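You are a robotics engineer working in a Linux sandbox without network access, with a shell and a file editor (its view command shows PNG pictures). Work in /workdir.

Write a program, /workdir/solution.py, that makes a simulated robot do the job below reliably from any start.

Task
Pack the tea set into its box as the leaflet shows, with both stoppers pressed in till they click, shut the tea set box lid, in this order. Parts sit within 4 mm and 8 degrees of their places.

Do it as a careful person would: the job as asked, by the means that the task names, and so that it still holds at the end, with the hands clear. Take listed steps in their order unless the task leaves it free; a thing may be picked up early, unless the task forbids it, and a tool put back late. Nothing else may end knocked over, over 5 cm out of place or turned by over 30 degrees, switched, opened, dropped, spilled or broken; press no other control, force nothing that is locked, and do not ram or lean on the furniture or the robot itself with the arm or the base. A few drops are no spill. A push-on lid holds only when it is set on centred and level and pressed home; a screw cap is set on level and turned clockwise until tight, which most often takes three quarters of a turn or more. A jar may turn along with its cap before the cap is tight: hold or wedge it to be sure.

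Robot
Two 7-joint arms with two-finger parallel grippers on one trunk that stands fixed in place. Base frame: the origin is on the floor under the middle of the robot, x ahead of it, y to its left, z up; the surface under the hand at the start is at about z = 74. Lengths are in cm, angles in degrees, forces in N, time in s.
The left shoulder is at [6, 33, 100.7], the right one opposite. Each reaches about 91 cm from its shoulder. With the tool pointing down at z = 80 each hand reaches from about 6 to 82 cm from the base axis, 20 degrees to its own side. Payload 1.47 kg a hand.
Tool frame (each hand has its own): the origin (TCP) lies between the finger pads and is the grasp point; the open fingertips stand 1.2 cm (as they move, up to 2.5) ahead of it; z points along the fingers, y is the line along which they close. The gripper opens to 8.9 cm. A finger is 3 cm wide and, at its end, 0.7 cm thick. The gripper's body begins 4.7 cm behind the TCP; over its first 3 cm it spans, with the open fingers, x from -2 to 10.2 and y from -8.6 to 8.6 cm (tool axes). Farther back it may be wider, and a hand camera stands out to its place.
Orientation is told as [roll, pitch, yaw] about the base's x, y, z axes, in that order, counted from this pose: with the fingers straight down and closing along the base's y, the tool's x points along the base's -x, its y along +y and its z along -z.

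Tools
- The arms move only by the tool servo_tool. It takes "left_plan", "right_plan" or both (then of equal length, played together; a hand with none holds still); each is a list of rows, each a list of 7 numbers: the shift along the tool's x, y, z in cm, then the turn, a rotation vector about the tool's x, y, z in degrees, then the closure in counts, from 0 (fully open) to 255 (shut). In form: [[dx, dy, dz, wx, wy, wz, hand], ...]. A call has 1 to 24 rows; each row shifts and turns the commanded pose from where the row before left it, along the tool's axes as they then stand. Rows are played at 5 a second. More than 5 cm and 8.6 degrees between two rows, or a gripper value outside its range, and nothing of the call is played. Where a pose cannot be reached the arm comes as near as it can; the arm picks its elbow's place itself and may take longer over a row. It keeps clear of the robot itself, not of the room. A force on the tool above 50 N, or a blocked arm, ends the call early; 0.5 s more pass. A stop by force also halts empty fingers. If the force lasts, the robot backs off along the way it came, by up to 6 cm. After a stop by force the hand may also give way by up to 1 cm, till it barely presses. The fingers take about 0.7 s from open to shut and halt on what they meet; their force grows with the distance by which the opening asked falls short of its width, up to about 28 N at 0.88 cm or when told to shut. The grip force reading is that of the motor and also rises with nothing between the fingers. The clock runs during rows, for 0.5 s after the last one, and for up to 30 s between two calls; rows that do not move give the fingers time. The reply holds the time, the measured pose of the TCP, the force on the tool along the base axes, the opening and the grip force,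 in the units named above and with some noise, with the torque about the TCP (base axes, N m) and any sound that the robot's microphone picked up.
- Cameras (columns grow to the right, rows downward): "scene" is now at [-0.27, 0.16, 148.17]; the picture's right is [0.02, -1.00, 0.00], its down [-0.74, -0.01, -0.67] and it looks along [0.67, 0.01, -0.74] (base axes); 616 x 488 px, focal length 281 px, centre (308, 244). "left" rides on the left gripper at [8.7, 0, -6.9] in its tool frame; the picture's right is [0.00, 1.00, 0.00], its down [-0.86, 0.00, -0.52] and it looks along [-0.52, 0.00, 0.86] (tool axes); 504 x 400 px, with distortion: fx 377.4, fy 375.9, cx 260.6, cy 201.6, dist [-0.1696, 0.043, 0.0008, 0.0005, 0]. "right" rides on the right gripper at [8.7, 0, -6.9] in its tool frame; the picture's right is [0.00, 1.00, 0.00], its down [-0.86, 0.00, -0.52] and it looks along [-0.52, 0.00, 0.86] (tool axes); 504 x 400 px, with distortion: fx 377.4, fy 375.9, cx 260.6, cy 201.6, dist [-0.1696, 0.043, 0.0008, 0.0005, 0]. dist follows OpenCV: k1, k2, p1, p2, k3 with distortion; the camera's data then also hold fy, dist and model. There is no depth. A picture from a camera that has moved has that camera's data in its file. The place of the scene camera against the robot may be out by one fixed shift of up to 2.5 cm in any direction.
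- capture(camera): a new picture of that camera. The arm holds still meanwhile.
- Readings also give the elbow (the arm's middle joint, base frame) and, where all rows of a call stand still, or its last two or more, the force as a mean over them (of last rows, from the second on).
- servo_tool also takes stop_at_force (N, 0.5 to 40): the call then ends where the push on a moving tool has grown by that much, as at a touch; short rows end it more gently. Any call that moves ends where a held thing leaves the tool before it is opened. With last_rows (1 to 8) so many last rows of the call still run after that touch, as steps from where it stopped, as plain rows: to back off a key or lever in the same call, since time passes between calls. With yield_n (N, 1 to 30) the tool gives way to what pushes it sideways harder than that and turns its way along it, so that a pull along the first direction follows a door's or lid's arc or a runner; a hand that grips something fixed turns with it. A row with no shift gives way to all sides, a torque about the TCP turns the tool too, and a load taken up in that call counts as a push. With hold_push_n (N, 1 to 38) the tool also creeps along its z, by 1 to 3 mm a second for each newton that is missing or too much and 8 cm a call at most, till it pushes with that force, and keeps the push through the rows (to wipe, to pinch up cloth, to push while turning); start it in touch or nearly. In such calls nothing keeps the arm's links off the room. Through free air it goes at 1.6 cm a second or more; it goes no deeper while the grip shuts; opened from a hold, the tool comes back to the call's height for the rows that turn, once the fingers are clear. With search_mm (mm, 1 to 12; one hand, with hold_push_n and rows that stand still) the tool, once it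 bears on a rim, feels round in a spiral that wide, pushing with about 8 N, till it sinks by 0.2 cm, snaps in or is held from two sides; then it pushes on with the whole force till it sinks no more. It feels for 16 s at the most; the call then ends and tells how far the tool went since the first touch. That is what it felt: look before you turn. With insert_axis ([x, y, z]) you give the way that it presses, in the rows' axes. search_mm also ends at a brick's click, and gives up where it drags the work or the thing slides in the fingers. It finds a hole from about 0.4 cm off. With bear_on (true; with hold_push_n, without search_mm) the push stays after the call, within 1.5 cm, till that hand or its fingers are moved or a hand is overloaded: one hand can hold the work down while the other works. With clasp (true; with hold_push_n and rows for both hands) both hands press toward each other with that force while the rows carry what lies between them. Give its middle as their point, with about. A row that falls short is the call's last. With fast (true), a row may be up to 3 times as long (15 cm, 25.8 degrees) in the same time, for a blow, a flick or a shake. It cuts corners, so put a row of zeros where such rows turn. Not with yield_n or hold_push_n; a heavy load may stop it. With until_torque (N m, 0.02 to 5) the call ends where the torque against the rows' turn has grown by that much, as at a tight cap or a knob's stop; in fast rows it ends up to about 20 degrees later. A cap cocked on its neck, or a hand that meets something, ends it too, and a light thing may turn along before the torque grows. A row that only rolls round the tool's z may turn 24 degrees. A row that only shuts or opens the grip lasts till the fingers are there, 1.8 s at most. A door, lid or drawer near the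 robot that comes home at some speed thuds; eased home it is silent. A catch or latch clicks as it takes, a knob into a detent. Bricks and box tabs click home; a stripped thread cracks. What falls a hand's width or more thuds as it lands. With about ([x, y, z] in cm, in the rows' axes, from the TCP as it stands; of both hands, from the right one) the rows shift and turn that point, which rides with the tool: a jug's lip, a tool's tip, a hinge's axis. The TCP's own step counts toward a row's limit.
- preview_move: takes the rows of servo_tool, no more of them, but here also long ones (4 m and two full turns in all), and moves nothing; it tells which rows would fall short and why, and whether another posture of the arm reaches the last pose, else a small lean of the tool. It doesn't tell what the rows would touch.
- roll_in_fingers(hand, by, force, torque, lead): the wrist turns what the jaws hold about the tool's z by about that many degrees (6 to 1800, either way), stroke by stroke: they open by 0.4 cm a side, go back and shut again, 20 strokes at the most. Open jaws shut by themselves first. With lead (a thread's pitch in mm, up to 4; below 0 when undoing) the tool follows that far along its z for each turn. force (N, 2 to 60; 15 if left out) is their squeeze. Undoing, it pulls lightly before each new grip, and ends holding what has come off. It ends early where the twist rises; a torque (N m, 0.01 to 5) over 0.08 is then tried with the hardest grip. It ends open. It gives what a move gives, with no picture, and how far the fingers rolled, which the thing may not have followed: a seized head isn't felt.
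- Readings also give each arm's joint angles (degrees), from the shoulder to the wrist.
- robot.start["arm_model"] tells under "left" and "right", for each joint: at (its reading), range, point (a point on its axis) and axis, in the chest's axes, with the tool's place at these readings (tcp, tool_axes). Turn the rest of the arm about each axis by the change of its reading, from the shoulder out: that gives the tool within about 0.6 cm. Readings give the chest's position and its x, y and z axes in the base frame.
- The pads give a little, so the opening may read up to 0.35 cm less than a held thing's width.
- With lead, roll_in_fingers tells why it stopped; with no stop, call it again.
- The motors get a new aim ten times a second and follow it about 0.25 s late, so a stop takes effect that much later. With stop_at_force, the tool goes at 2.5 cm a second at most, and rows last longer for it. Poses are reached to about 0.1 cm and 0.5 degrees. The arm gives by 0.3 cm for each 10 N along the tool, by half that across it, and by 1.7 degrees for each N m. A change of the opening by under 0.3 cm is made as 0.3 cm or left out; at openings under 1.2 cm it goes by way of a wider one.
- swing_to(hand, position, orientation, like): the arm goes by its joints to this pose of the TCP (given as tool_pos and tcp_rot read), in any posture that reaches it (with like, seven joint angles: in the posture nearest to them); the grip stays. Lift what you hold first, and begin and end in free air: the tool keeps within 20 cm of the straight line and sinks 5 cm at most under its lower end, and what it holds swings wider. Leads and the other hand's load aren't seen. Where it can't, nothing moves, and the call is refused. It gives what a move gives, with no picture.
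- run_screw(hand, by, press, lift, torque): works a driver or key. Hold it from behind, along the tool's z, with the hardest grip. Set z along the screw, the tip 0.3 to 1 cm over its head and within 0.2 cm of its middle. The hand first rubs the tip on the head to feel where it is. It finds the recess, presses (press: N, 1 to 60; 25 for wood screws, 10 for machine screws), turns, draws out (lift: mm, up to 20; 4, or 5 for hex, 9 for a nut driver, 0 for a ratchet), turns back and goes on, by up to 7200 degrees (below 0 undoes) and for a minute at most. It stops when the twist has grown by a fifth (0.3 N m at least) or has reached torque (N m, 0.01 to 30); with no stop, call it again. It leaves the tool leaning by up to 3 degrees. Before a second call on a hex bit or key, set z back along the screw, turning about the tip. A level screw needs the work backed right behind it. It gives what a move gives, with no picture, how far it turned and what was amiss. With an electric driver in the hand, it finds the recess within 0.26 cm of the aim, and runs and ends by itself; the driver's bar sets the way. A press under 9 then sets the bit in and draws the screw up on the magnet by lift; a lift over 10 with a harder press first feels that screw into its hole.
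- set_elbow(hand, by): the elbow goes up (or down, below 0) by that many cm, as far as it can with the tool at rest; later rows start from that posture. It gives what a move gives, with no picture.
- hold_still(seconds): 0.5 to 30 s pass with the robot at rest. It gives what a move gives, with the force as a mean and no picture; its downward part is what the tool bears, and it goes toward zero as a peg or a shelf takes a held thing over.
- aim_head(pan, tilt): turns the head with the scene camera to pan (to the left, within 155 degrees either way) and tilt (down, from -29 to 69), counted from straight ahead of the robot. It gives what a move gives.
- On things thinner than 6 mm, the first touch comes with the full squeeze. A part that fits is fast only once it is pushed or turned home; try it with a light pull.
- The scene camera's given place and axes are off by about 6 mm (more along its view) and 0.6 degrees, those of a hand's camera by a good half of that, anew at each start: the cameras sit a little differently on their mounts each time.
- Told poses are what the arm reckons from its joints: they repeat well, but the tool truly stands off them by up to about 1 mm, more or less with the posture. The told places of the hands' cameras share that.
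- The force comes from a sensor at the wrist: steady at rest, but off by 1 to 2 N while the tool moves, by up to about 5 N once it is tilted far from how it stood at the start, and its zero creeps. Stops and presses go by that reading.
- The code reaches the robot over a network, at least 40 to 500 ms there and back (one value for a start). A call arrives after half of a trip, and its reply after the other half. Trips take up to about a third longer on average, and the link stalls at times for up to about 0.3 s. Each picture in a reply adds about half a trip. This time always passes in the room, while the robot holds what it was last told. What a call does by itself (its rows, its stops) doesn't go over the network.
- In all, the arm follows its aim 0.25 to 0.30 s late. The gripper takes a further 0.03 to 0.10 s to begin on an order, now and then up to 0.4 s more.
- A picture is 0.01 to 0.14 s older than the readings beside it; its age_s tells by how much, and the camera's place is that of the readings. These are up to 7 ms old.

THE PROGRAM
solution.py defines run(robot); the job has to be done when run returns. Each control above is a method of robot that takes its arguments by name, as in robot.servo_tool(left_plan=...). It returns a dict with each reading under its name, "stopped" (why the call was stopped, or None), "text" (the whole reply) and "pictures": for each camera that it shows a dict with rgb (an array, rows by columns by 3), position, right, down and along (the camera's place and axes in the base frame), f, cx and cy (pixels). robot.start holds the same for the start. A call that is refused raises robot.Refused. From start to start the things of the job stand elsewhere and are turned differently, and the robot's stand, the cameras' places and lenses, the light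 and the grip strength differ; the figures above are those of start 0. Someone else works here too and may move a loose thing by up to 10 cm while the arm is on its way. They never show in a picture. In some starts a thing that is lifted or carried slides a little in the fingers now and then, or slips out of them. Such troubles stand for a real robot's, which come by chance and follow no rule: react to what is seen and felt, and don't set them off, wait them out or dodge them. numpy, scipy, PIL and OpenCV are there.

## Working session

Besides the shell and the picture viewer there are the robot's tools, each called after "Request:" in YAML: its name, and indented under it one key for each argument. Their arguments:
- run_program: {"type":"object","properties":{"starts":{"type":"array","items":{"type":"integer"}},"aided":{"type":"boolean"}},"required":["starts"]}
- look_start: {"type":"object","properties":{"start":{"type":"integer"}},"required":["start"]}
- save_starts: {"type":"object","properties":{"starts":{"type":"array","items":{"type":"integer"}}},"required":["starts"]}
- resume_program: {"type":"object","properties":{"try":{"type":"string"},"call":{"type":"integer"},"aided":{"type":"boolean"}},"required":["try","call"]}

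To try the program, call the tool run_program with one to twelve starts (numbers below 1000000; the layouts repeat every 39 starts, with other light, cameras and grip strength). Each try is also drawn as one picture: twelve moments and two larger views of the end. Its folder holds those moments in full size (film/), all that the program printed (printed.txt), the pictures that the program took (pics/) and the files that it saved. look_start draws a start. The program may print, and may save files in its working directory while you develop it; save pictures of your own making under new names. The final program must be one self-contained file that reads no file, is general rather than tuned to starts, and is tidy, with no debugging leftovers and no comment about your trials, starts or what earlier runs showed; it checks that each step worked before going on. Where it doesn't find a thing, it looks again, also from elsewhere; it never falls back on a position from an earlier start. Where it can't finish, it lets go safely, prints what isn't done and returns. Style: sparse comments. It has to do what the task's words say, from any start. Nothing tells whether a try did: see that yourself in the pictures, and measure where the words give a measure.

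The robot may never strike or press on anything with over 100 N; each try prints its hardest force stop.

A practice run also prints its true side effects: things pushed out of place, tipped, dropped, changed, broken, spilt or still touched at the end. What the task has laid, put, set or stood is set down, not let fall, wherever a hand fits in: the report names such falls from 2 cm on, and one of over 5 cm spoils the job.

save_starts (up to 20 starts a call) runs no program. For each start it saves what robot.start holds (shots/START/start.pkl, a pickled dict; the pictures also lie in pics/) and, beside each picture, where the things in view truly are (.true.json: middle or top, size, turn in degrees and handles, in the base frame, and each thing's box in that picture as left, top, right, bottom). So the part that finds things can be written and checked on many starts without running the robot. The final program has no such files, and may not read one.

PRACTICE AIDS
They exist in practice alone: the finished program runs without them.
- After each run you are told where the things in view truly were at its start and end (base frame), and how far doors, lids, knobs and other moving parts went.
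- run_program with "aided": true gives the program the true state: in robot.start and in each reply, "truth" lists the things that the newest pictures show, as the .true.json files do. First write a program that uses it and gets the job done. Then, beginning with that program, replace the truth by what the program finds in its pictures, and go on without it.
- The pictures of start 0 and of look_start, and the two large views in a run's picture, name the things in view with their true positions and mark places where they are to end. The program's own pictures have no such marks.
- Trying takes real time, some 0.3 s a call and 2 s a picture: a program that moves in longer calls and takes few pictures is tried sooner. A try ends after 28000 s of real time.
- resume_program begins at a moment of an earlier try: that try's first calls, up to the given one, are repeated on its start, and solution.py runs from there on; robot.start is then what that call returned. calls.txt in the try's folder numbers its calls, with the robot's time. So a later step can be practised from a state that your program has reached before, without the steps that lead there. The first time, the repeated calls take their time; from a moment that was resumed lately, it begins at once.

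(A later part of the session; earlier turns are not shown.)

```bash
cd /workdir/dev; cat > c22.py <<'EOF'
from ed import *
cut(C,"def follow_lid","def fit_mount",'''def follow_lid(view, box, angle, span):
    """The angle near this one at which the picture has the edges of the lid's front wall."""
    angles = np.arange(angle - span, min(angle + span, LID_OPEN + 4), 0.25)
    pixels, normals = on_screen(view, LID_EDGES, np.array([lid_frame(box, a) for a in angles]))
    shown = view.sample(pixels, view.covered, 1) < 0.5
    score = (crispness(view, pixels, normals, 1.5, 0.25) * shown).sum(1) / np.maximum(shown.sum(1), 20)
    best = (score - 0.005 * np.abs(angles - angle)).argmax()
    return angles[best] if score[best] > 0.85 else angle


''')
sub(G,"""        view = self.look(arm)
        self.refit_box(view)
        if self.planner.holds:
            self.world.angle = follow_lid(view, self.world.box, self.world.angle)
""","""        world, view = self.world, self.look(arm)
        self.refit_box(view)
        if self.planner.holds:
            world.angle = follow_lid(view, world.box, world.angle, 10)
        elif world.angle:
            angle = follow_lid(view, world.box, world.angle, 28)
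            world.angle = world.rest = angle if angle < LID_OPEN - 6 else LID_OPEN
""")
sub(G,"""        if end in (0, LID_OPEN):
            self.let_lid_go(arm)
""","""        if end in (0, LID_OPEN):
            self.let_lid_go(arm)
        if end == LID_OPEN:
            self.sight_lid(arm)
""")
sub(G,"find_box(self.look_from_head(), world.box)","find_box(self.look_from_head(), world.box, world.rest)")
sub(G,"        if self.world.angle != angle:\n            moves","        if bool(self.world.angle) != bool(angle):\n            moves")
sub(G,"            if self.world.angle != angle:\n                raise","            if bool(self.world.angle) != bool(angle):\n                raise")
sub(D,"def find_box(view, near=None):","def find_box(view, near=None, rest=LID_OPEN):")
sub(D,"for angle in (0, LID_OPEN)]","for angle in (0, rest)]")
sub(E,"        self.standing, self.room = [], []\n","        self.rest = LID_OPEN    # the angle of the open lid, less if it leans on something\n        self.standing, self.room = [], []\n")
sub(T,"""def follow_lid(view, box, angle):
    r = _fl(view, box, angle);""","""def follow_lid(view, box, angle, span):
    r = _fl(view, box, angle, span);""")
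sub('dev/stubs.py',"lambda v,b,a:a","lambda v,b,a,s:a")
EOF
./py c22.py; cat build.sh; cat py; cat load.py; sh build.sh; (./py mock.py > /tmp/mock.txt 2>&1 &) ; sleep 2; echo started
```

```text
#!/bin/sh
cd /workdir; cat src/*.py > solution.py; [ "$1" = final ] || cat dev/trace.py >> solution.py; python3 -c "import ast;ast.parse(open('solution.py').read())"
#!/bin/sh
cd /workdir/dev; PYTHONPATH=/workdir/dev:$PYTHONPATH exec python3 -W ignore "$@"
import glob
SRC=''.join(open(f).read() for f in sorted(glob.glob('/workdir/src/*.py')))
open('/tmp/sol_all.py','w').write(SRC)
import sys;sys.path.insert(0,'/tmp')
from sol_all import *
np.set_printoptions(precision=2,suppress=True,linewidth=170)
started
```

Request:
run_program:
  starts: [50,53,0,1,2,4,6,13]
  aided: true

```text
start 50: the program ran to its end; ended at 583 s after 364 calls; force stops 0; side effects: none; picture: runs/046_start50/film.png
truly, at the start (base frame, cm): tea set box middle [65.5, 3.0, 75.8], turned -95.0 degrees; celadon pot middle [70.2, 39.4, 76.4], turned 163.0 degrees; celadon pot lid middle [46.1, 8.2, 75.4], turned 92.0 degrees; celadon pitcher middle [70.8, -25.9, 76.6], turned -101.0 degrees; celadon strainer middle [74.6, -38.0, 75.2], turned -146.0 degrees; small caddy middle [44.7, 38.4, 76.5], turned 50.0 degrees; small caddy middle [53.3, -24.1, 76.5], turned 0.0 degrees; celadon cup middle [52.2, 27.3, 75.5], turned -125.0 degrees; celadon cup middle [58.7, 40.2, 75.5], turned 121.0 degrees; celadon cup middle [43.6, 28.8, 75.5], turned -160.0 degrees; celadon cup middle [43.3, -22.8, 75.5], turned -167.0 degrees; celadon cup middle [53.8, -31.3, 75.5], turned 175.0 degrees; celadon cup middle [45.5, -5.3, 75.5], turned -76.0 degrees; clay tea pet middle [71.6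, 28.7, 75.4], turned -25.0 degrees; clay lid rest middle [53.4, -39.4, 75.3], turned -178.0 degrees; bamboo scoop middle [77.6, -23.9, 74.7], turned -93.0 degrees
truly, at the end (base frame, cm): tea set box middle [65.4, 3.0, 75.8], turned -95.0 degrees; celadon pot middle [71.8, 6.0, 77.2], turned -96.0 degrees; celadon pot lid middle [71.8, 5.3, 80.0], turned -93.0 degrees; celadon pitcher middle [70.9, -3.7, 77.4], turned -95.0 degrees; celadon strainer middle [70.9, -3.7, 80.2], turned -138.0 degrees; small caddy middle [72.8, 15.9, 77.3], turned 14.0 degrees; small caddy middle [70.1, -11.2, 77.3], turned -5.0 degrees; celadon cup middle [58.2, 0.8, 77.4], turned 115.0 degrees; celadon cup middle [58.7, 6.6, 77.4], turned -151.0 degrees; celadon cup middle [57.5, -5.0, 77.4], turned 168.0 degrees; celadon cup middle [59.3, 12.4, 77.4], turned -66.0 degrees; bamboo scoop middle [64.1, 2.6, 77.5], turned -96.0 degrees; caddy stopper middle [72.8, 15.9, 80.1], turned -4.0 degrees; caddy stopper middle [70.1, -11.2, 80.1], turned -100.0 degrees; tea set box lid middle [65.4, 3.0, 81.1], turned to -0.0 degrees (shut 0.0, open 108.0); cup box middle [50.5, -54.5, 76.2], turned -87.0 degrees
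truly, parts that move: tea set box lid turns from 0 (shut) to 108 (open) degrees: -0 at the start, -0 to -0 on the way, -0 at the end
[364] The tea set is packed and the lid is shut.
calls 364 pics 71 cpu 39

start 53: the program ran to its end; ended at 667 s after 427 calls; force stops 0; side effects: none; picture: runs/046_start53/film.png
truly, at the start (base frame, cm): tea set box middle [60.0, 14.0, 75.8], turned -90.0 degrees; celadon pot middle [81.3, 32.4, 76.4], turned -18.0 degrees; celadon pot lid middle [64.6, 38.9, 75.4], turned -103.0 degrees; celadon pitcher middle [58.2, -30.5, 76.6], turned 64.0 degrees; celadon strainer middle [79.5, -26.0, 75.2], turned -6.0 degrees; small caddy middle [73.4, 48.9, 76.5], turned -104.0 degrees; small caddy middle [47.0, -27.7, 76.5], turned -89.0 degrees; celadon cup middle [47.6, 39.5, 75.5], turned -77.0 degrees; celadon cup middle [54.5, 49.8, 75.5], turned 134.0 degrees; celadon cup middle [44.1, 23.9, 75.5], turned -5.0 degrees; celadon cup middle [44.3, -4.2, 75.5], turned 11.0 degrees; celadon cup middle [56.1, -20.0, 75.5], turned 73.0 degrees; celadon cup middle [43.2, 7.4, 75.5], turned 14.0 degrees; clay tea pet middle [56.3, 39.4, 75.4], turned -159.0 degrees; clay lid rest middle [62.2, -9.7, 75.3], turned 176.0 degrees; bamboo scoop middle [80.0, -9.2, 74.7], turned -92.0 degrees
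truly, at the end (base frame, cm): tea set box middle [60.1, 14.0, 75.8], turned -90.0 degrees; tea set box lid middle [60.1, 14.0, 81.1], turned to -0.0 degrees (shut 0.0, open 108.0); cup box middle [50.5, -44.5, 76.2], turned -87.0 degrees
truly, parts that move: tea set box lid turns from 0 (shut) to 108 (open) degrees: -0 at the start, -0 to -0 on the way, -0 at the end
[427] The tea set is packed and the lid is shut.
calls 427 pics 81 cpu 60

start 0: the program ran to its end; ended at 723 s after 417 calls; force stops 0; side effects: none; picture: runs/046_start0/film.png
truly, at the start (base frame, cm): tea set box middle [56.5, 5.6, 75.8], turned -88.0 degrees; celadon pot middle [64.1, 32.8, 76.4], turned -117.0 degrees; celadon pitcher middle [69.2, -37.2, 76.6], turned 175.0 degrees; celadon strainer middle [40.4, -30.1, 75.2], turned 56.0 degrees; small caddy middle [83.7, 30.9, 76.5], turned 15.0 degrees; small caddy middle [57.8, -36.2, 76.5], turned 163.0 degrees; celadon cup middle [47.7, 43.6, 75.5], turned 175.0 degrees; celadon cup middle [52.0, 29.8, 75.5], turned -87.0 degrees; celadon cup middle [43.2, 30.6, 75.5], turned 148.0 degrees; celadon cup middle [38.8, -10.7, 75.5], turned 126.0 degrees; celadon cup middle [55.6, -19.6, 75.5], turned 71.0 degrees; celadon cup middle [43.1, -20.7, 75.5], turned -48.0 degrees; clay tea pet middle [39.6, 21.5, 75.4], turned 4.0 degrees; clay lid rest middle [43.4, -39.1, 75.3], turned -105.0 degrees; bamboo scoop middle [68.6, -21.6, 74.7], turned -62.0 degrees; caddy stopper middle [40.4, 41.1, 75.1], turned 120.0 degrees
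truly, at the end (base frame, cm): tea set box middle [56.6, 5.6, 75.8], turned -88.0 degrees; celadon pot middle [62.4, 9.5, 77.2], turned -87.0 degrees; celadon pot lid middle [62.4, 8.7, 80.0], turned -87.0 degrees; celadon pitcher middle [62.8, -0.2, 77.4], turned -89.0 degrees; celadon strainer middle [63.0, -0.2, 80.2], turned 58.0 degrees; small caddy middle [62.1, 19.4, 77.3], turned 2.0 degrees; small caddy middle [63.2, -7.8, 77.3], turned -165.0 degrees; celadon cup middle [49.4, 8.3, 77.4], turned -167.0 degrees; celadon cup middle [49.6, 2.4, 77.4], turned 150.0 degrees; celadon cup middle [49.1, 14.1, 77.4], turned -156.0 degrees; celadon cup middle [49.8, -3.4, 77.4], turned -45.0 degrees; bamboo scoop middle [55.3, 5.1, 77.5], turned -88.0 degrees; caddy stopper middle [62.1, 19.4, 80.1], turned 123.0 degrees; caddy stopper middle [63.2, -7.8, 80.1], turned -165.0 degrees; tea set box lid middle [56.5, 5.6, 81.1], turned to -0.0 degrees (shut 0.0, open 108.0); cup box middle [45.5, -54.5, 76.2], turned -87.0 degrees
truly, parts that move: tea set box lid turns from 0 (shut) to 108 (open) degrees: -0 at the start, -0 to -0 on the way, -0 at the end
[417] The tea set is packed and the lid is shut.
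calls 417 pics 79 cpu 52

start 1: the program ran to its end; ended at 563 s after 365 calls; force stops 0; side effects: none; picture: runs/046_start1/film.png
truly, at the start (base frame, cm): tea set box middle [45.1, -5.3, 75.8], turned -90.0 degrees; celadon pot middle [64.2, 17.1, 76.4], turned 40.0 degrees; celadon pot lid middle [50.9, 24.6, 75.4], turned -2.0 degrees; celadon pitcher middle [51.0, -31.0, 76.6], turned -63.0 degrees; celadon strainer middle [62.3, -32.1, 75.2], turned 54.0 degrees; small caddy middle [31.8, 21.4, 76.5], turned -128.0 degrees; small caddy middle [42.3, -52.3, 76.5], turned 105.0 degrees; celadon cup middle [28.5, -1.1, 75.5], turned -75.0 degrees; celadon cup middle [42.4, 21.4, 75.5], turned -2.0 degrees; celadon cup middle [33.2, 30.4, 75.5], turned -120.0 degrees; celadon cup middle [49.5, -41.4, 75.5], turned 59.0 degrees; celadon cup middle [36.7, -31.0, 75.5], turned 76.0 degrees; celadon cup middle [31.7, -40.0, 75.5], turned 31.0 degrees; clay tea pet middle [67.0, 30.4, 75.4], turned -111.0 degrees; clay lid rest middle [53.6, -49.8, 75.3], turned 173.0 degrees; bamboo scoop middle [62.4, -49.2, 74.7], turned -71.0 degrees
truly, at the end (base frame, cm): tea set box middle [45.1, -5.3, 75.8], turned -90.0 degrees; celadon pot middle [51.2, -1.7, 77.2], turned -89.0 degrees; celadon pitcher middle [51.2, -11.5, 77.4], turned -90.0 degrees; celadon strainer middle [51.3, -11.4, 80.2], turned 55.0 degrees; small caddy middle [51.3, -19.0, 77.3], turned 105.0 degrees; celadon cup middle [38.1, 9.3, 77.4], turned -75.0 degrees; celadon cup middle [38.1, 3.5, 77.4], turned 0.0 degrees; celadon cup middle [38.1, -2.4, 77.4], turned -119.0 degrees; clay tea pet middle [44.2, 6.7, 77.6], turned -90.0 degrees; bamboo scoop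 middle [43.9, -5.8, 77.5], turned -90.0 degrees; caddy stopper middle [51.3, -19.0, 80.1], turned 37.0 degrees; tea set box lid middle [45.1, -5.3, 81.1], turned to -0.0 degrees (shut 0.0, open 108.0); cup box middle [35.5, -64.5, 76.2], turned -87.0 degrees; tea brick middle [45.0, -64.5, 75.3], turned -87.0 degrees
truly, parts that move: tea set box lid turns from 0 (shut) to 108 (open) degrees: -0 at the start, -0 to -0 on the way, -0 at the end
[365] The tea set is packed and the lid is shut.
calls 365 pics 73 cpu 37

start 2: the program ran to its end; ended at 633 s after 350 calls; force stops 0; side effects: none; picture: runs/046_start2/film.png
truly, at the start (base frame, cm): tea set box middle [46.8, -1.5, 75.8], turned -91.0 degrees; celadon pot middle [65.6, 35.8, 76.4], turned 66.0 degrees; celadon pot lid middle [45.3, 22.4, 75.4], turned -139.0 degrees; celadon pitcher middle [50.4, -27.3, 76.6], turned 12.0 degrees; celadon strainer middle [54.6, -38.3, 75.2], turned -61.0 degrees; small caddy middle [47.2, 30.1, 76.5], turned 95.0 degrees; small caddy middle [39.3, -27.6, 76.5], turned 48.0 degrees; celadon cup middle [64.5, 23.0, 75.5], turned 77.0 degrees; celadon cup middle [34.2, 27.4, 75.5], turned 54.0 degrees; celadon cup middle [29.5, 11.0, 75.5], turned 42.0 degrees; celadon cup middle [29.7, -14.4, 75.5], turned 92.0 degrees; celadon cup middle [40.1, -47.5, 75.5], turned -106.0 degrees; celadon cup middle [44.5, -38.2, 75.5], turned 66.0 degrees; clay tea pet middle [31.6, 35.9, 75.4], turned 138.0 degrees; clay lid rest middle [33.3, -39.2, 75.3], turned -125.0 degrees; bamboo scoop middle [62.5, -32.8, 74.7], turned -91.0 degrees
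truly, at the end (base frame, cm): tea set box middle [46.8, -1.5, 75.8], turned -91.0 degrees; small caddy middle [52.8, -15.2, 77.3], turned 47.0 degrees; celadon cup middle [39.6, -15.9, 77.4], turned 107.0 degrees; celadon cup middle [39.6, -10.1, 77.4], turned 97.0 degrees; clay lid rest middle [45.8, -13.4, 77.5], turned -126.0 degrees; tea set box lid middle [46.8, -1.5, 81.1], turned to -0.0 degrees (shut 0.0, open 108.0); cup box middle [35.5, -59.5, 76.2], turned -87.0 degrees; tea brick middle [45.0, -59.5, 75.3], turned -87.0 degrees
truly, parts that move: tea set box lid turns from 0 (shut) to 108 (open) degrees: -0 at the start, -0 to -0 on the way, -0 at the end
[350] The tea set is packed and the lid is shut.
calls 350 pics 69 cpu 38

start 4: the program ran to its end; ended at 632 s after 409 calls; force stops 0; side effects: none; picture: runs/046_start4/film.png
truly, at the start (base frame, cm): tea set box middle [66.1, -5.8, 75.8], turned -91.0 degrees; celadon pot middle [86.5, 33.0, 76.4], turned -74.0 degrees; celadon pot lid middle [78.0, 18.8, 75.4], turned 164.0 degrees; celadon pitcher middle [70.7, -31.9, 76.6], turned -111.0 degrees; celadon strainer middle [71.8, -51.6, 75.2], turned 21.0 degrees; small caddy middle [61.6, 36.6, 76.5], turned -82.0 degrees; small caddy middle [68.7, -41.6, 76.5], turned 152.0 degrees; celadon cup middle [50.6, 20.1, 75.5], turned 129.0 degrees; celadon cup middle [61.9, 28.9, 75.5], turned 85.0 degrees; celadon cup middle [50.3, 29.5, 75.5], turned 12.0 degrees; celadon cup middle [49.2, -3.6, 75.5], turned 33.0 degrees; celadon cup middle [58.0, -30.0, 75.5], turned 86.0 degrees; celadon cup middle [49.4, -49.2, 75.5], turned 125.0 degrees; clay tea pet middle [77.4, 30.3, 75.4], turned -179.0 degrees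; clay lid rest middle [61.3, -51.6, 75.3], turned 86.0 degrees; bamboo scoop middle [81.5, -42.0, 74.7], turned 108.0 degrees
truly, at the end (base frame, cm): tea set box middle [66.2, -5.9, 75.8], turned -91.0 degrees; celadon pot middle [72.2, -2.2, 77.2], turned -89.0 degrees; celadon pot lid middle [72.3, -3.0, 80.0], turned -91.0 degrees; celadon pitcher middle [72.0, -12.0, 77.4], turned -99.0 degrees; celadon strainer middle [72.1, -11.9, 80.2], turned 96.0 degrees; small caddy middle [72.2, -19.6, 77.3], turned 180.0 degrees; celadon cup middle [59.3, 3.1, 77.4], turned 127.0 degrees; celadon cup middle [59.2, -2.9, 77.4], turned 85.0 degrees; celadon cup middle [59.3, 8.7, 77.4], turned 47.0 degrees; clay tea pet middle [65.5, 6.2, 77.6], turned -180.0 degrees; bamboo scoop middle [64.9, -6.7, 77.9], turned -90.0 degrees; caddy stopper middle [72.2, -19.6, 80.1], turned 112.0 degrees; tea set box lid middle [66.1, -5.9, 81.1], turned to -0.0 degrees (shut 0.0, open 108.0)
truly, parts that move: tea set box lid turns from 0 (shut) to 108 (open) degrees: -0 at the start, -0 to -0 on the way, -0 at the end
[103] Setback: the pitcher does not sit well
[109] Setback: lifting the pitcher was stopped: stopped in row 5 (right hand): the held thing left the tool; the commanded pose is now the measured one
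[127] Setback: the fingers missed the pitcher
[202] Setback: the pot lid is not where it was seen
[257] Setback: the scoop does not sit well
[409] Not done: the pitcher may not sit right
calls 409 pics 84 cpu 41

start 6: the program ran to its end; ended at 685 s after 429 calls; force stops 0; side effects: none; picture: runs/046_start6/film.png
truly, at the start (base frame, cm): tea set box middle [55.0, -1.0, 75.8], turned -90.0 degrees; celadon pot middle [80.2, 22.2, 76.4], turned -146.0 degrees; celadon pot lid middle [60.6, 22.7, 75.4], turned 159.0 degrees; celadon pitcher middle [60.0, -25.4, 76.6], turned 42.0 degrees; celadon strainer middle [47.4, -40.9, 75.2], turned -77.0 degrees; small caddy middle [49.4, 26.7, 76.5], turned -71.0 degrees; small caddy middle [65.3, -44.4, 76.5], turned -152.0 degrees; celadon cup middle [38.4, 12.0, 75.5], turned -28.0 degrees; celadon cup middle [38.5, 24.0, 75.5], turned 42.0 degrees; celadon cup middle [47.7, 37.7, 75.5], turned 159.0 degrees; celadon cup middle [48.8, -24.9, 75.5], turned -106.0 degrees; celadon cup middle [47.7, -32.6, 75.5], turned 88.0 degrees; celadon cup middle [36.9, -26.2, 75.5], turned -21.0 degrees; clay tea pet middle [68.6, 23.3, 75.4], turned -84.0 degrees; clay lid rest middle [64.3, -36.0, 75.3], turned -80.0 degrees; bamboo scoop middle [71.2, -28.1, 74.7], turned -99.0 degrees
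truly, at the end (base frame, cm): tea set box middle [55.0, -1.0, 75.8], turned -90.0 degrees; celadon pot middle [61.0, 2.7, 77.2], turned -90.0 degrees; celadon pot lid middle [61.1, 1.9, 80.0], turned -90.0 degrees; celadon pitcher middle [60.9, -7.1, 77.4], turned -87.0 degrees; celadon strainer middle [60.9, -7.2, 80.2], turned -77.0 degrees; small caddy middle [61.0, 12.7, 77.3], turned -71.0 degrees; small caddy middle [61.1, -14.6, 77.3], turned -151.0 degrees; bamboo scoop middle [53.8, -1.5, 77.5], turned -90.0 degrees; caddy stopper middle [61.0, 12.7, 80.1], turned 112.0 degrees; caddy stopper middle [61.1, -14.6, 80.1], turned -82.0 degrees; tea set box lid middle [55.0, -1.0, 81.1], turned to -0.0 degrees (shut 0.0, open 108.0); cup box middle [45.5, -59.5, 76.2], turned -87.0 degrees
truly, parts that move: tea set box lid turns from 0 (shut) to 108 (open) degrees: -0 at the start, -0 to -0 on the way, -0 at the end
[51] Setback: the white caddy is not where it was seen
[151] Setback: lifting the pot was stopped: stopped in row 5 (left hand): the held thing left the tool; the commanded pose is now the measured one
[429] The tea set is packed and the lid is shut.
calls 429 pics 84 cpu 60

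start 13: the program ran to its end; ended at 615 s after 408 calls; force stops 0; side effects: none; picture: runs/046_start13/film.png
truly, at the start (base frame, cm): tea set box middle [58.4, -3.2, 75.8], turned -88.0 degrees; celadon pot middle [62.8, 26.0, 76.4], turned 127.0 degrees; celadon pot lid middle [73.1, 35.6, 75.4], turned -26.0 degrees; celadon pitcher middle [55.1, -37.3, 76.6], turned -1.0 degrees; celadon strainer middle [61.1, -49.7, 75.2], turned 83.0 degrees; small caddy middle [75.3, 26.0, 76.5], turned -67.0 degrees; small caddy middle [70.2, -49.7, 76.5], turned 99.0 degrees; celadon cup middle [40.9, 9.7, 75.5], turned 159.0 degrees; celadon cup middle [47.3, 33.0, 75.5], turned -134.0 degrees; celadon cup middle [43.4, 22.3, 75.5], turned 107.0 degrees; celadon cup middle [42.7, -31.0, 75.5], turned 150.0 degrees; celadon cup middle [41.6, -22.4, 75.5], turned -7.0 degrees; celadon cup middle [43.1, -42.6, 75.5], turned 19.0 degrees; clay tea pet middle [52.7, 19.7, 75.4], turned 161.0 degrees; clay lid rest middle [54.1, -27.3, 75.3], turned -159.0 degrees; bamboo scoop middle [69.0, -37.5, 74.7], turned -100.0 degrees
truly, at the end (base frame, cm): tea set box middle [58.5, -3.2, 75.8], turned -88.0 degrees; celadon pot middle [64.4, 0.6, 77.2], turned -88.0 degrees; celadon pot lid middle [64.4, -0.1, 80.0], turned -88.0 degrees; celadon pitcher middle [64.5, -9.1, 77.4], turned -86.0 degrees; celadon strainer middle [64.5, -9.0, 80.2], turned 88.0 degrees; small caddy middle [64.2, 10.7, 77.3], turned -96.0 degrees; small caddy middle [65.0, -16.6, 77.3], turned 116.0 degrees; clay tea pet middle [57.3, 8.7, 77.6], turned -179.0 degrees; bamboo scoop middle [57.2, -3.8, 77.5], turned -89.0 degrees; caddy stopper middle [64.2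, 10.7, 80.1], turned 8.0 degrees; caddy stopper middle [65.0, -16.6, 80.1], turned 164.0 degrees; tea set box lid middle [58.4, -3.2, 81.1], turned to -0.0 degrees (shut 0.0, open 108.0); cup box middle [45.5, -59.5, 76.2], turned -87.0 degrees
truly, parts that move: tea set box lid turns from 0 (shut) to 108 (open) degrees: -0 at the start, -0 to -0 on the way, -0 at the end
[408] The tea set is packed and the lid is shut.
calls 408 pics 78 cpu 55
```

```bash
cd /workdir/dev; cat /tmp/mock.txt | cut -c1-160; cat sumrun.py; ./py sumrun.py 046
```

```text
0 calls 317 pics 65 cpu 39 lid 0  S:pot lidx2 | Lr20 | Ll0 | !317 The tea set is packed and the lid is shut.
1 calls 281 pics 61 cpu 30 lid 0  S:pot | Lr0 | !281 The tea set is packed and the lid is shut.
2 calls 277 pics 60 cpu 26 lid 0  Lr0 | !277 The tea set is packed and the lid is shut.
3 calls 305 pics 67 cpu 25 lid 0  S:pitcher | S:scoop | hook r -25 | Lr92 | Ll0 | !305 The tea set is packed and the lid is shut.
4 calls 271 pics 58 cpu 27 lid 0  Lr0 | !271 The tea set is packed and the lid is shut.
5 calls 285 pics 61 cpu 26 lid 0  S:scoop | hook r -15 | Ll0 | !285 The tea set is packed and the lid is shut.
6 calls 318 pics 66 cpu 39 lid 0  S:potx2 | Lr45 | Ll0 | !318 The tea set is packed and the lid is shut.
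7 calls 354 pics 71 cpu 34 lid 0  S:white caddy | S:white stopperx2 | Lr45 | S:cupx2 | Ll0 | !354 The tea set is packed and the lid is shut.
8 calls 363 pics 71 cpu 38 lid 0  S:black stopper | S:pot lidx2 | Lr20 | S:cup | Lr0 | !363 The tea set is packed and the lid is shut.
9 calls 305 pics 62 cpu 28 lid 0  S:cupx2 | Lr45 | Ll0 | !305 The tea set is packed and the lid is shut.
10 calls 314 pics 62 cpu 38 lid 0  S:tea petx2 | Lr20 | Ll0 | !314 The tea set is packed and the lid is shut.
11 calls 279 pics 59 cpu 28 lid 0  Lr92 | Ll0 | !279 The tea set is packed and the lid is shut.
12 calls 309 pics 64 cpu 41 lid 0  S:black caddyx2 | Lr20 | Lr0 | !309 The tea set is packed and the lid is shut.
13 calls 269 pics 59 cpu 26 lid 0  Ll0 | !269 The tea set is packed and the lid is shut.
14 calls 324 pics 66 cpu 47 lid 0  S:potx2 | Lr20 | S:scoopx2 | hook r -20 | Ll0 | !324 The tea set is packed and the lid is shut.
15 calls 367 pics 71 cpu 47 lid 0  S:white caddy | S:pot | S:tea petx2 | Ll60x2 | Lr45 | Ll108 | Lr0 | !367 The tea set is packed and the lid is shut.
16 calls 306 pics 63 cpu 40 lid 0  S:pitcherx2 | Ll45 | Ll0 | unreached [36. -1. 79.  0. 40.]x2 | !306 The tea set is packed and the lid is shut.
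17 calls 260 pics 59 cpu 23 lid 0  Ll0 | !260 The tea set is packed and the lid is shut.
18 calls 267 pics 60 cpu 24 lid 0  Ll0 | !267 The tea set is packed and the lid is shut.
19 calls 350 pics 66 cpu 40 lid 0  S:pitcherx2 | Ll20 | S:cup | S:lid rest | Ll0 | !350 The tea set is packed and the lid is shut.
20 calls 349 pics 69 cpu 39 lid 0  S:pitcher | S:white stopperx2 | Ll20 | Ll0 | !349 The tea set is packed and the lid is shut.
21 calls 275 pics 60 cpu 31 lid 0  Ll0 | !275 The tea set is packed and the lid is shut.
22 calls 323 pics 65 cpu 41 lid 0  S:pot lidx2 | Lr45 | Lr0 | !323 The tea set is packed and the lid is shut.
23 calls 336 pics 67 cpu 46 lid 0  S:white caddyx2 | Ll20 | S:pitcher | Ll0 | !336 The tea set is packed and the lid is shut.
24 calls 264 pics 59 cpu 26 lid 0  Ll0 | !264 The tea set is packed and the lid is shut.
25 calls 381 pics 73 cpu 44 lid 0  S:scoopx7 | Ll20 | stroke r | S:cup | Ll45 | hook r -30 | Lr0 | unreached [46.  4. 79.  0. 40.]x2 | !381 The tea set is packe
26 calls 277 pics 59 cpu 26 lid 0  Lr92 | Ll0 | !277 The tea set is packed and the lid is shut.
27 calls 329 pics 69 cpu 47 lid 0  S:pitcherx2 | Lr20 | S:cup | Ll0 | !329 The tea set is packed and the lid is shut.
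28 calls 273 pics 59 cpu 26 lid 0  Lr0 | !273 The tea set is packed and the lid is shut.
29 calls 273 pics 60 cpu 27 lid 0  Ll0 | unreached [36. -1. 79.  0. 40.]x2 | !273 The tea set is packed and the lid is shut.
30 calls 282 pics 62 cpu 29 lid 0  S:scoop | hook r -20 | Lr0 | unreached [44.  0. 79. -5. 40.]x2 | !282 The tea set is packed and the lid is shut.
31 calls 327 pics 66 cpu 38 lid 0  S:black stopper | S:pot lidx2 | Lr20 | Ll0 | !327 The tea set is packed and the lid is shut.
32 calls 405 pics 94 cpu 45 lid 0  S:pitcherx2 | Ll20 | Lr20 | S:pot lid | Ll0 | !405 The tea set is packed and the lid is shut.
33 calls 319 pics 62 cpu 32 lid 0  S:strainerx2 | Ll20 | Lr0 | !319 The tea set is packed and the lid is shut.
34 calls 319 pics 65 cpu 26 lid 0  S:cupx2 | Lr20 | Ll0 | !319 The tea set is packed and the lid is shut.
35 calls 283 pics 62 cpu 24 lid 0  S:scoop | Ll0 | !283 The tea set is packed and the lid is shut.
36 calls 285 pics 65 cpu 25 lid 0  S:pot lid | Ll0 | !285 The tea set is packed and the lid is shut.
37 calls 293 pics 63 cpu 25 lid 0  S:pot lid | Lr92 | Ll0 | !293 The tea set is packed and the lid is shut.
38 calls 319 pics 64 cpu 38 lid 0  S:pot lidx2 | Lr20 | Lr0 | !319 The tea set is packed and the lid is shut.
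import sys,glob,re,ast,numpy as np
for d in sorted(glob.glob('/workdir/runs/%s*/trace.txt'%sys.argv[1]),key=lambda d:int(d.split('start')[1].split('/')[0])):
    L=open(d).read().split('\n');n=0;out=[];kind=''
    for l in L:
        m=re.match(r'(\d+) ',l)
        if m: n=int(m[1])
        if '## reach_for' in l: kind=l.split("'")[1]
        if l.startswith('!!') and 'is packed' not in l: out.append('%d%s'%(n,l[1:70].replace('Setback: the ','')))
        if '## feel_down (array' in l: out.append('%d rim %s'%(n,kind))
        if 'left the tool' in l: out.append('%d LEFT TOOL'%n)
        elif re.search('stopped',l) and 'as much as was asked' not in l and m: out.append('%d STOP %s'%(n,l[l.index('stopped'):][:70]))
        if 'heard: thud' in l: out.append('%d thud'%n)
        m=re.search(r"## sits_well \('(.*?)', (\w+).*\('true', (\[.*?\]), 'yaw', (\S+), 'tilt', (\S+),",l)
        if m:
            e=np.array(ast.literal_eval(m[3]))
            if np.linalg.norm(e)>0.3 or abs(int(m[4]))>4 or int(m[5])>3 or m[2]=='False': out.append('%d sit %s %s %s y%s t%s'%(n,m[1],m[2],m[3],m[4],m[5]))
    s=int(d.split('start')[1].split('/')[0]);print('%d(%d) %d calls:'%(s,s%39,n),' | '.join(out))
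0(0) 417 calls: 83 rim black caddy
1(1) 365 calls: 74 rim black caddy | 79 rim black caddy
2(2) 350 calls: 
4(4) 409 calls: 103 sit pitcher False [-0.05, -0.05, 0.02] y-9 t0 | 103! pitcher does not sit well | 109 LEFT TOOL | 109! Setback: lifting the pitcher was stopped: stopped in row 5 (right h | 109 LEFT TOOL | 127! fingers missed the pitcher | 202! pot lid is not where it was seen | 257 sit scoop False [0.11, 0.01, 0.33] y-1 t3 | 257! scoop does not sit well | 271 sit scoop True [0.31, 0.01, 0.34] y0 t3 | 409! Not done: the pitcher may not sit right
6(6) 429 calls: 51! white caddy is not where it was seen | 151 LEFT TOOL | 151! Setback: lifting the pot was stopped: stopped in row 5 (left hand): | 151 LEFT TOOL
13(13) 408 calls: 262 rim scoop
50(11) 364 calls: 
53(14) 427 calls: 179 rim white stopper | 288 sit scoop True [-0.09, -0.2, 0.25] y1 t3
```

```bash
cd /workdir/dev; sh tr.sh 046_start4 84 150 230
```

```text
84 PIC 25 left pack>look>look
 settle box agree 0.85 d [0. 0.02 -0.] rot [0. 0. -0.02]
 measure black caddy agree 0.76 d [-0.06 0.12 -0.05] rot [0.58 0.45 0.]
 ## sits_well ('black caddy', True, ([-0.06, 0.12, -0.05, 0.58, 0.45, 0.]), ('true', [-0.07, -0.07, 0.02], 'yaw', 0, 'tilt', 0, 'box', [-0.03, 0.0]))
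85 153 l park>go>swing 0 [54.47 12.46 106.16] [0. -1.6 -174.3] F [0.2 0. -0.4] o 6.68 0.0 
86 156 l park>go>swing 0 [28.07 48.02 111.99] [0.1 9.8 -170.1] F [-0.1 0. 0.] o 6.68 0.1 
87 157 r travel>go>grip 1 [28. -48.01 111.99] [-0.2 10.1 169.9] F [0.1 0. -0.6] o 6.35 0.0 
88 159 r travel>go>swing 0 [70.38 -32.04 84.72] [0.1 11.9 -141.2] F [0.4 -0.5 -0.3] o 6.35 0.1 
89 PIC 26 right reach_for>look>look
 judge [('pitcher', 0.86, 1.0, [0.07, -0.02]), ('pot', 0.4, 1.0, [-0.66, 0.17])]
 ## reach_for ('pitcher', ([70.68, -31.83, 74.]), -101, 'right', ([70.43, -32.12, 80.7 , 48.6 , 12.]), ([71.96, -12.4 , 81.48, 59.31, 12.]), (0.0), ('true', [0.06, 0.03, -0.03], 'yaw', -10, 'tilt', 0, 'box', [-0.03, 0.0]))
90 161 r take>align>line 4 [70.44 -32.11 83.7] [0.2 11.9 -131.5] F [0.5 -0.4 -0.3] o 6.35 0.0 
91 163 r pack>take>line 7 [70.42 -32.11 80.69] [0.2 11.9 -131.5] F [0.4 -0.5 -0.1] o 6.35 0.0 
92 164 r pack>take>grip 1 [70.42 -32.13 80.69] [0.2 11.9 -131.5] F [0.2 -0.7 0.1] o 5.17 25.6 
93 166 r pack>take>line 6 [70.47 -32.09 84.68] [0.2 11.9 -131.5] F [0.3 -0.2 -1.1] o 5.17 25.1 
94 168 r carry>go>swing 0 [70.12 -30.12 88.54] [0.1 12. -134.7] F [0.3 -0.4 -0.9] o 5.17 25.5 
95 169 r carry>go>swing 0 [71.61 -12.82 88.37] [0.2 12. -120.5] F [0.3 -0.3 -1.1] o 5.17 25.9 
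96 170 r carry>go>swing 0 [71.99 -12.43 85.42] [0.2 11.9 -120.6] F [0.4 -0.6 -0.8] o 5.17 26.2 
97 PIC 27 right sight_load>look>look
 sight_load pitcher agree 0.73 d [-0.06 0.06 0.05] rot [-0.03 -0.26 0.]
 <genexpr> pitcher agree 0.81 d [-0.08 0.05 -0.03] rot [0. -0.54 -1.89]
 <genexpr> pitcher agree 0.81 d [-0.01 -0. -0.02] rot [0.04 -0. -0.98]
 settle box agree 0.99 d [-0.05 -0.13 -0.04] rot [0. 0. 0.19]
98 171 r put>align>line 2 [71.97 -12.29 84.56] [0. 11.3 -118.8] F [0.5 -0.5 -1.1] o 5.17 25.1 
99 175 r put>feel_down>line 13 [71.98 -12.29 81.63] [0. 11.3 -118.9] F [0.5 -0.3 -0.7] o 5.17 25.0 
 ## feel_down (None, (-0.04))
100 176 r put>press_home>line 2 [72.02 -12.29 81.53] [0. 11.4 -118.9] F [0.6 -0.2 0.1] o 5.17 25.0 STOP row 2 (right hand): the force on the tool changed by as much as was asked; the 
101 177 r release>let_go>grip 1 [72.01 -12.29 81.53] [0. 11.4 -118.8] F [0.5 -0.5 -0.1] o 6.41 0.1 
102 179 r release>let_go>line 5 [71.97 -12.28 85.5] [0. 11.4 -118.9] F [0.5 -0.4 -0.1] o 6.41 0.1 
103 PIC 28 right pack>look>look
 settle box agree 0.99 d [-0. 0.04 0.01] rot [0. 0. 0.06]
 measure pitcher agree 0.78 d [0.08 0.01 0.1] rot [-0.42 -0.6 -0.]
 ## sits_well ('pitcher', False, ([0.06, 0.02, 0.11, -0.3 , -0.54, -9.43]), ('true', [-0.05, -0.05, 0.02], 'yaw', -9, 'tilt', 0, 'box', [0.06, -0.05]))
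!! Setback: the pitcher does not sit well
104 180 r travel>go>swing 0 [71.89 -12.28 85.44] [-0.1 11.9 -130.2] F [0.6 -0.4 -0.3] o 6.41 0.0 
105 PIC 29 right reach_for>look>look
 settle box agree 0.98 d [0.03 -0.04 -0.02] rot [0. 0. 0.02]
 measure pitcher agree 0.82 d [0.11 -0.11 0.] rot [-0.59 -0.52 0.]
 ## reach_for ('pitcher', ([71.99, -12.16, 74.76]), -100, 'right', ([71.83, -12.37, 81.46, 50.13, 12.]), ([71.9 , -12.33, 81.45, 59.56, 12.]), (0.0), ('true', [-0.12, 0.04, 0.02], 'yaw', 1, 'tilt', 0, 'box', [0.1, -0.02]))
106 182 r take>align>line 2 [71.85 -12.37 84.43] [0. 12. -130.] F [0.4 -0.4 -0.2] o 6.41 0.2 
107 184 r pack>take>line 7 [71.88 -12.37 81.49] [0. 12. -130.] F [0.4 -0.4 -0.1] o 6.41 0.1 
108 185 r pack>take>grip 1 [71.88 -12.36 81.49] [0. 12. -130.] F [0.4 -0.2 0.2] o 5.24 26.6 
109 187 r pack>take>line 5 [71.86 -12.37 85.47] [0. 12. -130.] F [0.5 -0.3 -0.1] o 4.19 0.0 STOP row 5 (right hand): the held thing left the tool; the commanded pose is now the
!! Setback: lifting the pitcher was stopped: STOP row 5 (right hand): the held thing left the tool; the commanded pose is now the measured one
110 189 r recover>seek>line 6 [71.87 -12.37 90.53] [0. 12. -130.] F [0.5 -0.2 -0.2] o 4.19 0.0 
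111 190 r travel>go>swing 0 [69.49 -15.12 96.93] [-0.2 30.9 -130.9] F [0.9 -1.3 -0.5] o 4.19 0.1 
112 192 r travel>go>grip 1 [69.47 -15.14 96.96] [0.2 31.1 -130.6] F [0.8 -1.1 -0.4] o 8.87 0.2 
113 PIC 30 right close_up>look>look
114 193 r travel>go>swing 0 [69.7 -14.94 89.99] [-0.1 31. -129.9] F [0.6 -1.2 -0.3] o 8.87 0.0 
115 PIC 31 right close_up>look>look
116 196 r travel>go>swing 0 [71.65 -9.9 90.5] [-0.1 0.1 -74.8] F [0.2 0.1 0.2] o 8.87 0.0 
117 PIC 32 right close_up>look>look
118 198 r travel>go>swing 0 [70.02 -11.48 90.48] [0.1 0. -12.2] F [0.4 0.2 -0.2] o 8.87 0.1 
119 PIC 33 right close_up>look>look
 ## any_way_up pitcher False match 0.40 lean 2 dir 18 [72.03 -11.9 78.95]
 ## note missing | extra 
 ## seek ('pitcher', ([72.01, -12.19, 78.74]), [('celadon pitcher', [72.0, -12.0, 77.4], 0)])
120 201 r travel>go>grip 1 [70.05 -11.55 90.46] [0.1 0. -12.2] F [0.1 0.1 -0.2] o 6.41 0.0 
121 202 r travel>go>swing 0 [72.15 -11.85 86.78] [0. 0.2 -34.] F [0.3 -0.1 -0.3] o 6.41 0.1 
122 PIC 34 right reach_for>look>look
 settle box agree 1.00 d [-0.05 0.02 0.06] rot [0. 0. -0.06]
 measure pitcher agree 0.59 d [-0.08 0. -0.] rot [0.4 0.72 0.]
 ## reach_for ('pitcher', ([71.85, -11.92, 76.33]), -4, 'right', ([72.1 , -11.9 , 82.76, 146.12, 0.]), ([72.05, -12.02, 81.17, 59.57, 0.]), (0.0), ('true', [0.1, -0.08, -1.55], 'yaw', -95, 'tilt', 0, 'box', [0.08, -0.07]))
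123 204 r take>align>line 3 [72.15 -11.88 85.78] [0. 0.2 -33.9] F [0.2 0.1 -0.2] o 6.41 0.1 
124 206 r pack>take>line 8 [72.1 -11.91 82.77] [0. 0.2 -33.9] F [0.2 0.1 0.1] o 6.41 0.0 
125 207 r pack>take>grip 1 [72.09 -11.91 82.78] [0. 0.2 -33.9] F [0.1 -0.1 0.] o 4.19 0.2 
126 208 r pack>take>grip 1 [72.09 -11.91 82.78] [0. 0.2 -33.9] F [0.1 0.2 0.1] o 6.41 0.0 
127 210 r take>give_way>line 5 [72.09 -11.93 86.75] [0. 0.2 -33.9] F [0.2 0.2 -0.1] o 6.41 0.1 
!! Setback: the fingers missed the pitcher
128 213 r park>go>swing 0 [28. -48. 112.02] [-0.1 10.2 170.1] F [0.2 0.1 -0.3] o 6.41 0.2 
129 216 l travel>go>swing 0 [86.98 32.3 82.23] [-0.1 36. 136.9] F [-0.4 0.5 0.4] o 6.68 0.2 
130 218 l travel>go>grip 1 [86.85 32.28 82.22] [-0.1 36. 137.] F [0. 0.6 0.3] o 8.35 0.0 
131 PIC 35 left reach_for>look>look
 judge [('pot', 0.78, 1.0, [-0.06, 0.02])]
 ## reach_for ('pot', ([86.83, 32.29, 74.]), -74, 'left', ([86.77, 32.34, 78.18, -44.43, 36.]), ([72.11, -2.82, 78.97, -60.49, 36.]), (0.8999999999999999), ('true', [-0.02, -0.12, 0.02], 'yaw', 0, 'tilt', 0, 'box', [0.08, -0.07]))
132 220 l take>align>line 3 [86.79 32.37 81.19] [-0.1 36. 135.7] F [0. 0.6 0.1] o 8.35 0.1 
133 222 l pack>take>line 8 [86.83 32.38 78.1] [-0.1 35.9 135.7] F [-0.1 0.4 0.] o 8.35 0.0 
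134 223 l pack>take>grip 1 [86.81 32.38 78.28] [0. 36. 135.7] F [-0.8 0.2 2.] o 7.2 27.6 
135 225 l pack>take>line 5 [86.84 32.32 82.19] [-0.1 35.9 135.6] F [-0.1 0.5 -0.9] o 7.2 27.1 
136 228 l carry>go>swing 0 [73.58 17.16 91.45] [-0.3 35.9 112.3] F [0.1 0.5 -0.5] o 7.2 26.9 
137 229 l carry>go>swing 0 [72.19 -2.61 84.46] [0.1 36. 119.7] F [0.2 1.3 -0.1] o 7.2 27.4 
138 230 l carry>go>swing 0 [72.09 -2.8 83.05] [0.1 36.2 119.7] F [0.1 0.6 -0.8] o 7.2 27.0 
139 PIC 36 left sight_load>look>look
 sight_load pot agree 0.76 d [-0.06 0.04 -0.08] rot [-0.04 -1.11 0.]
 <genexpr> pot agree 0.75 d [-0.07 0.04 -0.] rot [-0.11 -0.21 -0.1]
 <genexpr> pot agree 0.74 d [-0.02 0. 0.02] rot [-0.01 0.84 0.61]
 settle box agree 0.99 d [0.04 0.08 -0.] rot [0. 0. -0.16]
140 232 l put>align>line 3 [72.23 -2.93 81.98] [0. 35.8 119.6] F [-0.1 0.6 -0.8] o 7.2 26.6 
141 234 l put>feel_down>line 9 [72.2 -2.97 80.21] [0. 35.8 119.6] F [-0.1 0.7 -0.9] o 7.2 27.5 
 ## feel_down (None, (-0.01))
142 235 l put>press_home>line 3 [72.17 -3. 79.81] [0. 35.8 119.6] F [0. 0.5 -0.4] o 7.2 26.9 
143 236 l release>let_go>grip 1 [72.18 -3. 79.7] [0. 35.8 119.6] F [0. 0.5 0.4] o 8.44 0.0 
144 238 l release>let_go>line 5 [72.16 -2.95 83.64] [0. 35.8 119.6] F [0. 0.5 0.3] o 8.44 0.0 
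145 PIC 37 left pack>look>look
 settle box agree 0.98 d [0.02 -0. 0.02] rot [0. 0. 0.01]
 measure pot agree 0.95 d [-0.03 -0.01 0.05] rot [-0.62 0.98 0.]
 ## sits_well ('pot', True, ([-0.04, -0.01, 0.06, -0.62, 1.14, 1.73]), ('true', [-0.02, -0.04, 0.01], 'yaw', 2, 'tilt', 0, 'box', [-0.0, -0.01]))
146 242 l park>go>swing 0 [50.6 33.86 99.84] [-0.1 9.3 147.5] F [0. 0.3 0.] o 8.44 0.1 
147 244 l park>go>swing 0 [27.99 47.92 112.] [-0.1 10.3 -169.9] F [-0.4 0.1 -0.2] o 8.44 0.1 
148 245 r travel>go>grip 1 [28.02 -47.97 111.99] [-0.1 10.1 169.8] F [0.2 -0.1 -0.6] o 5.27 0.0 
149 247 r travel>go>swing 0 [51.01 -35.54 81.7] [0.1 12. 165.] F [0.2 0.1 -0.6] o 5.27 0.2 
150 PIC 38 right reach_for>look>look
 judge [('white stopper', 0.96, 1.0, [0.09, -0.06])]
 ## reach_for ('white stopper', ([51.5 , -35.69, 74.]), 0, 'right', ([51.09, -35.58, 77.71, -15. , 12.]), ([71.62, -19.66, 82.72, -0.64, 12.]), (0.0), None)
```

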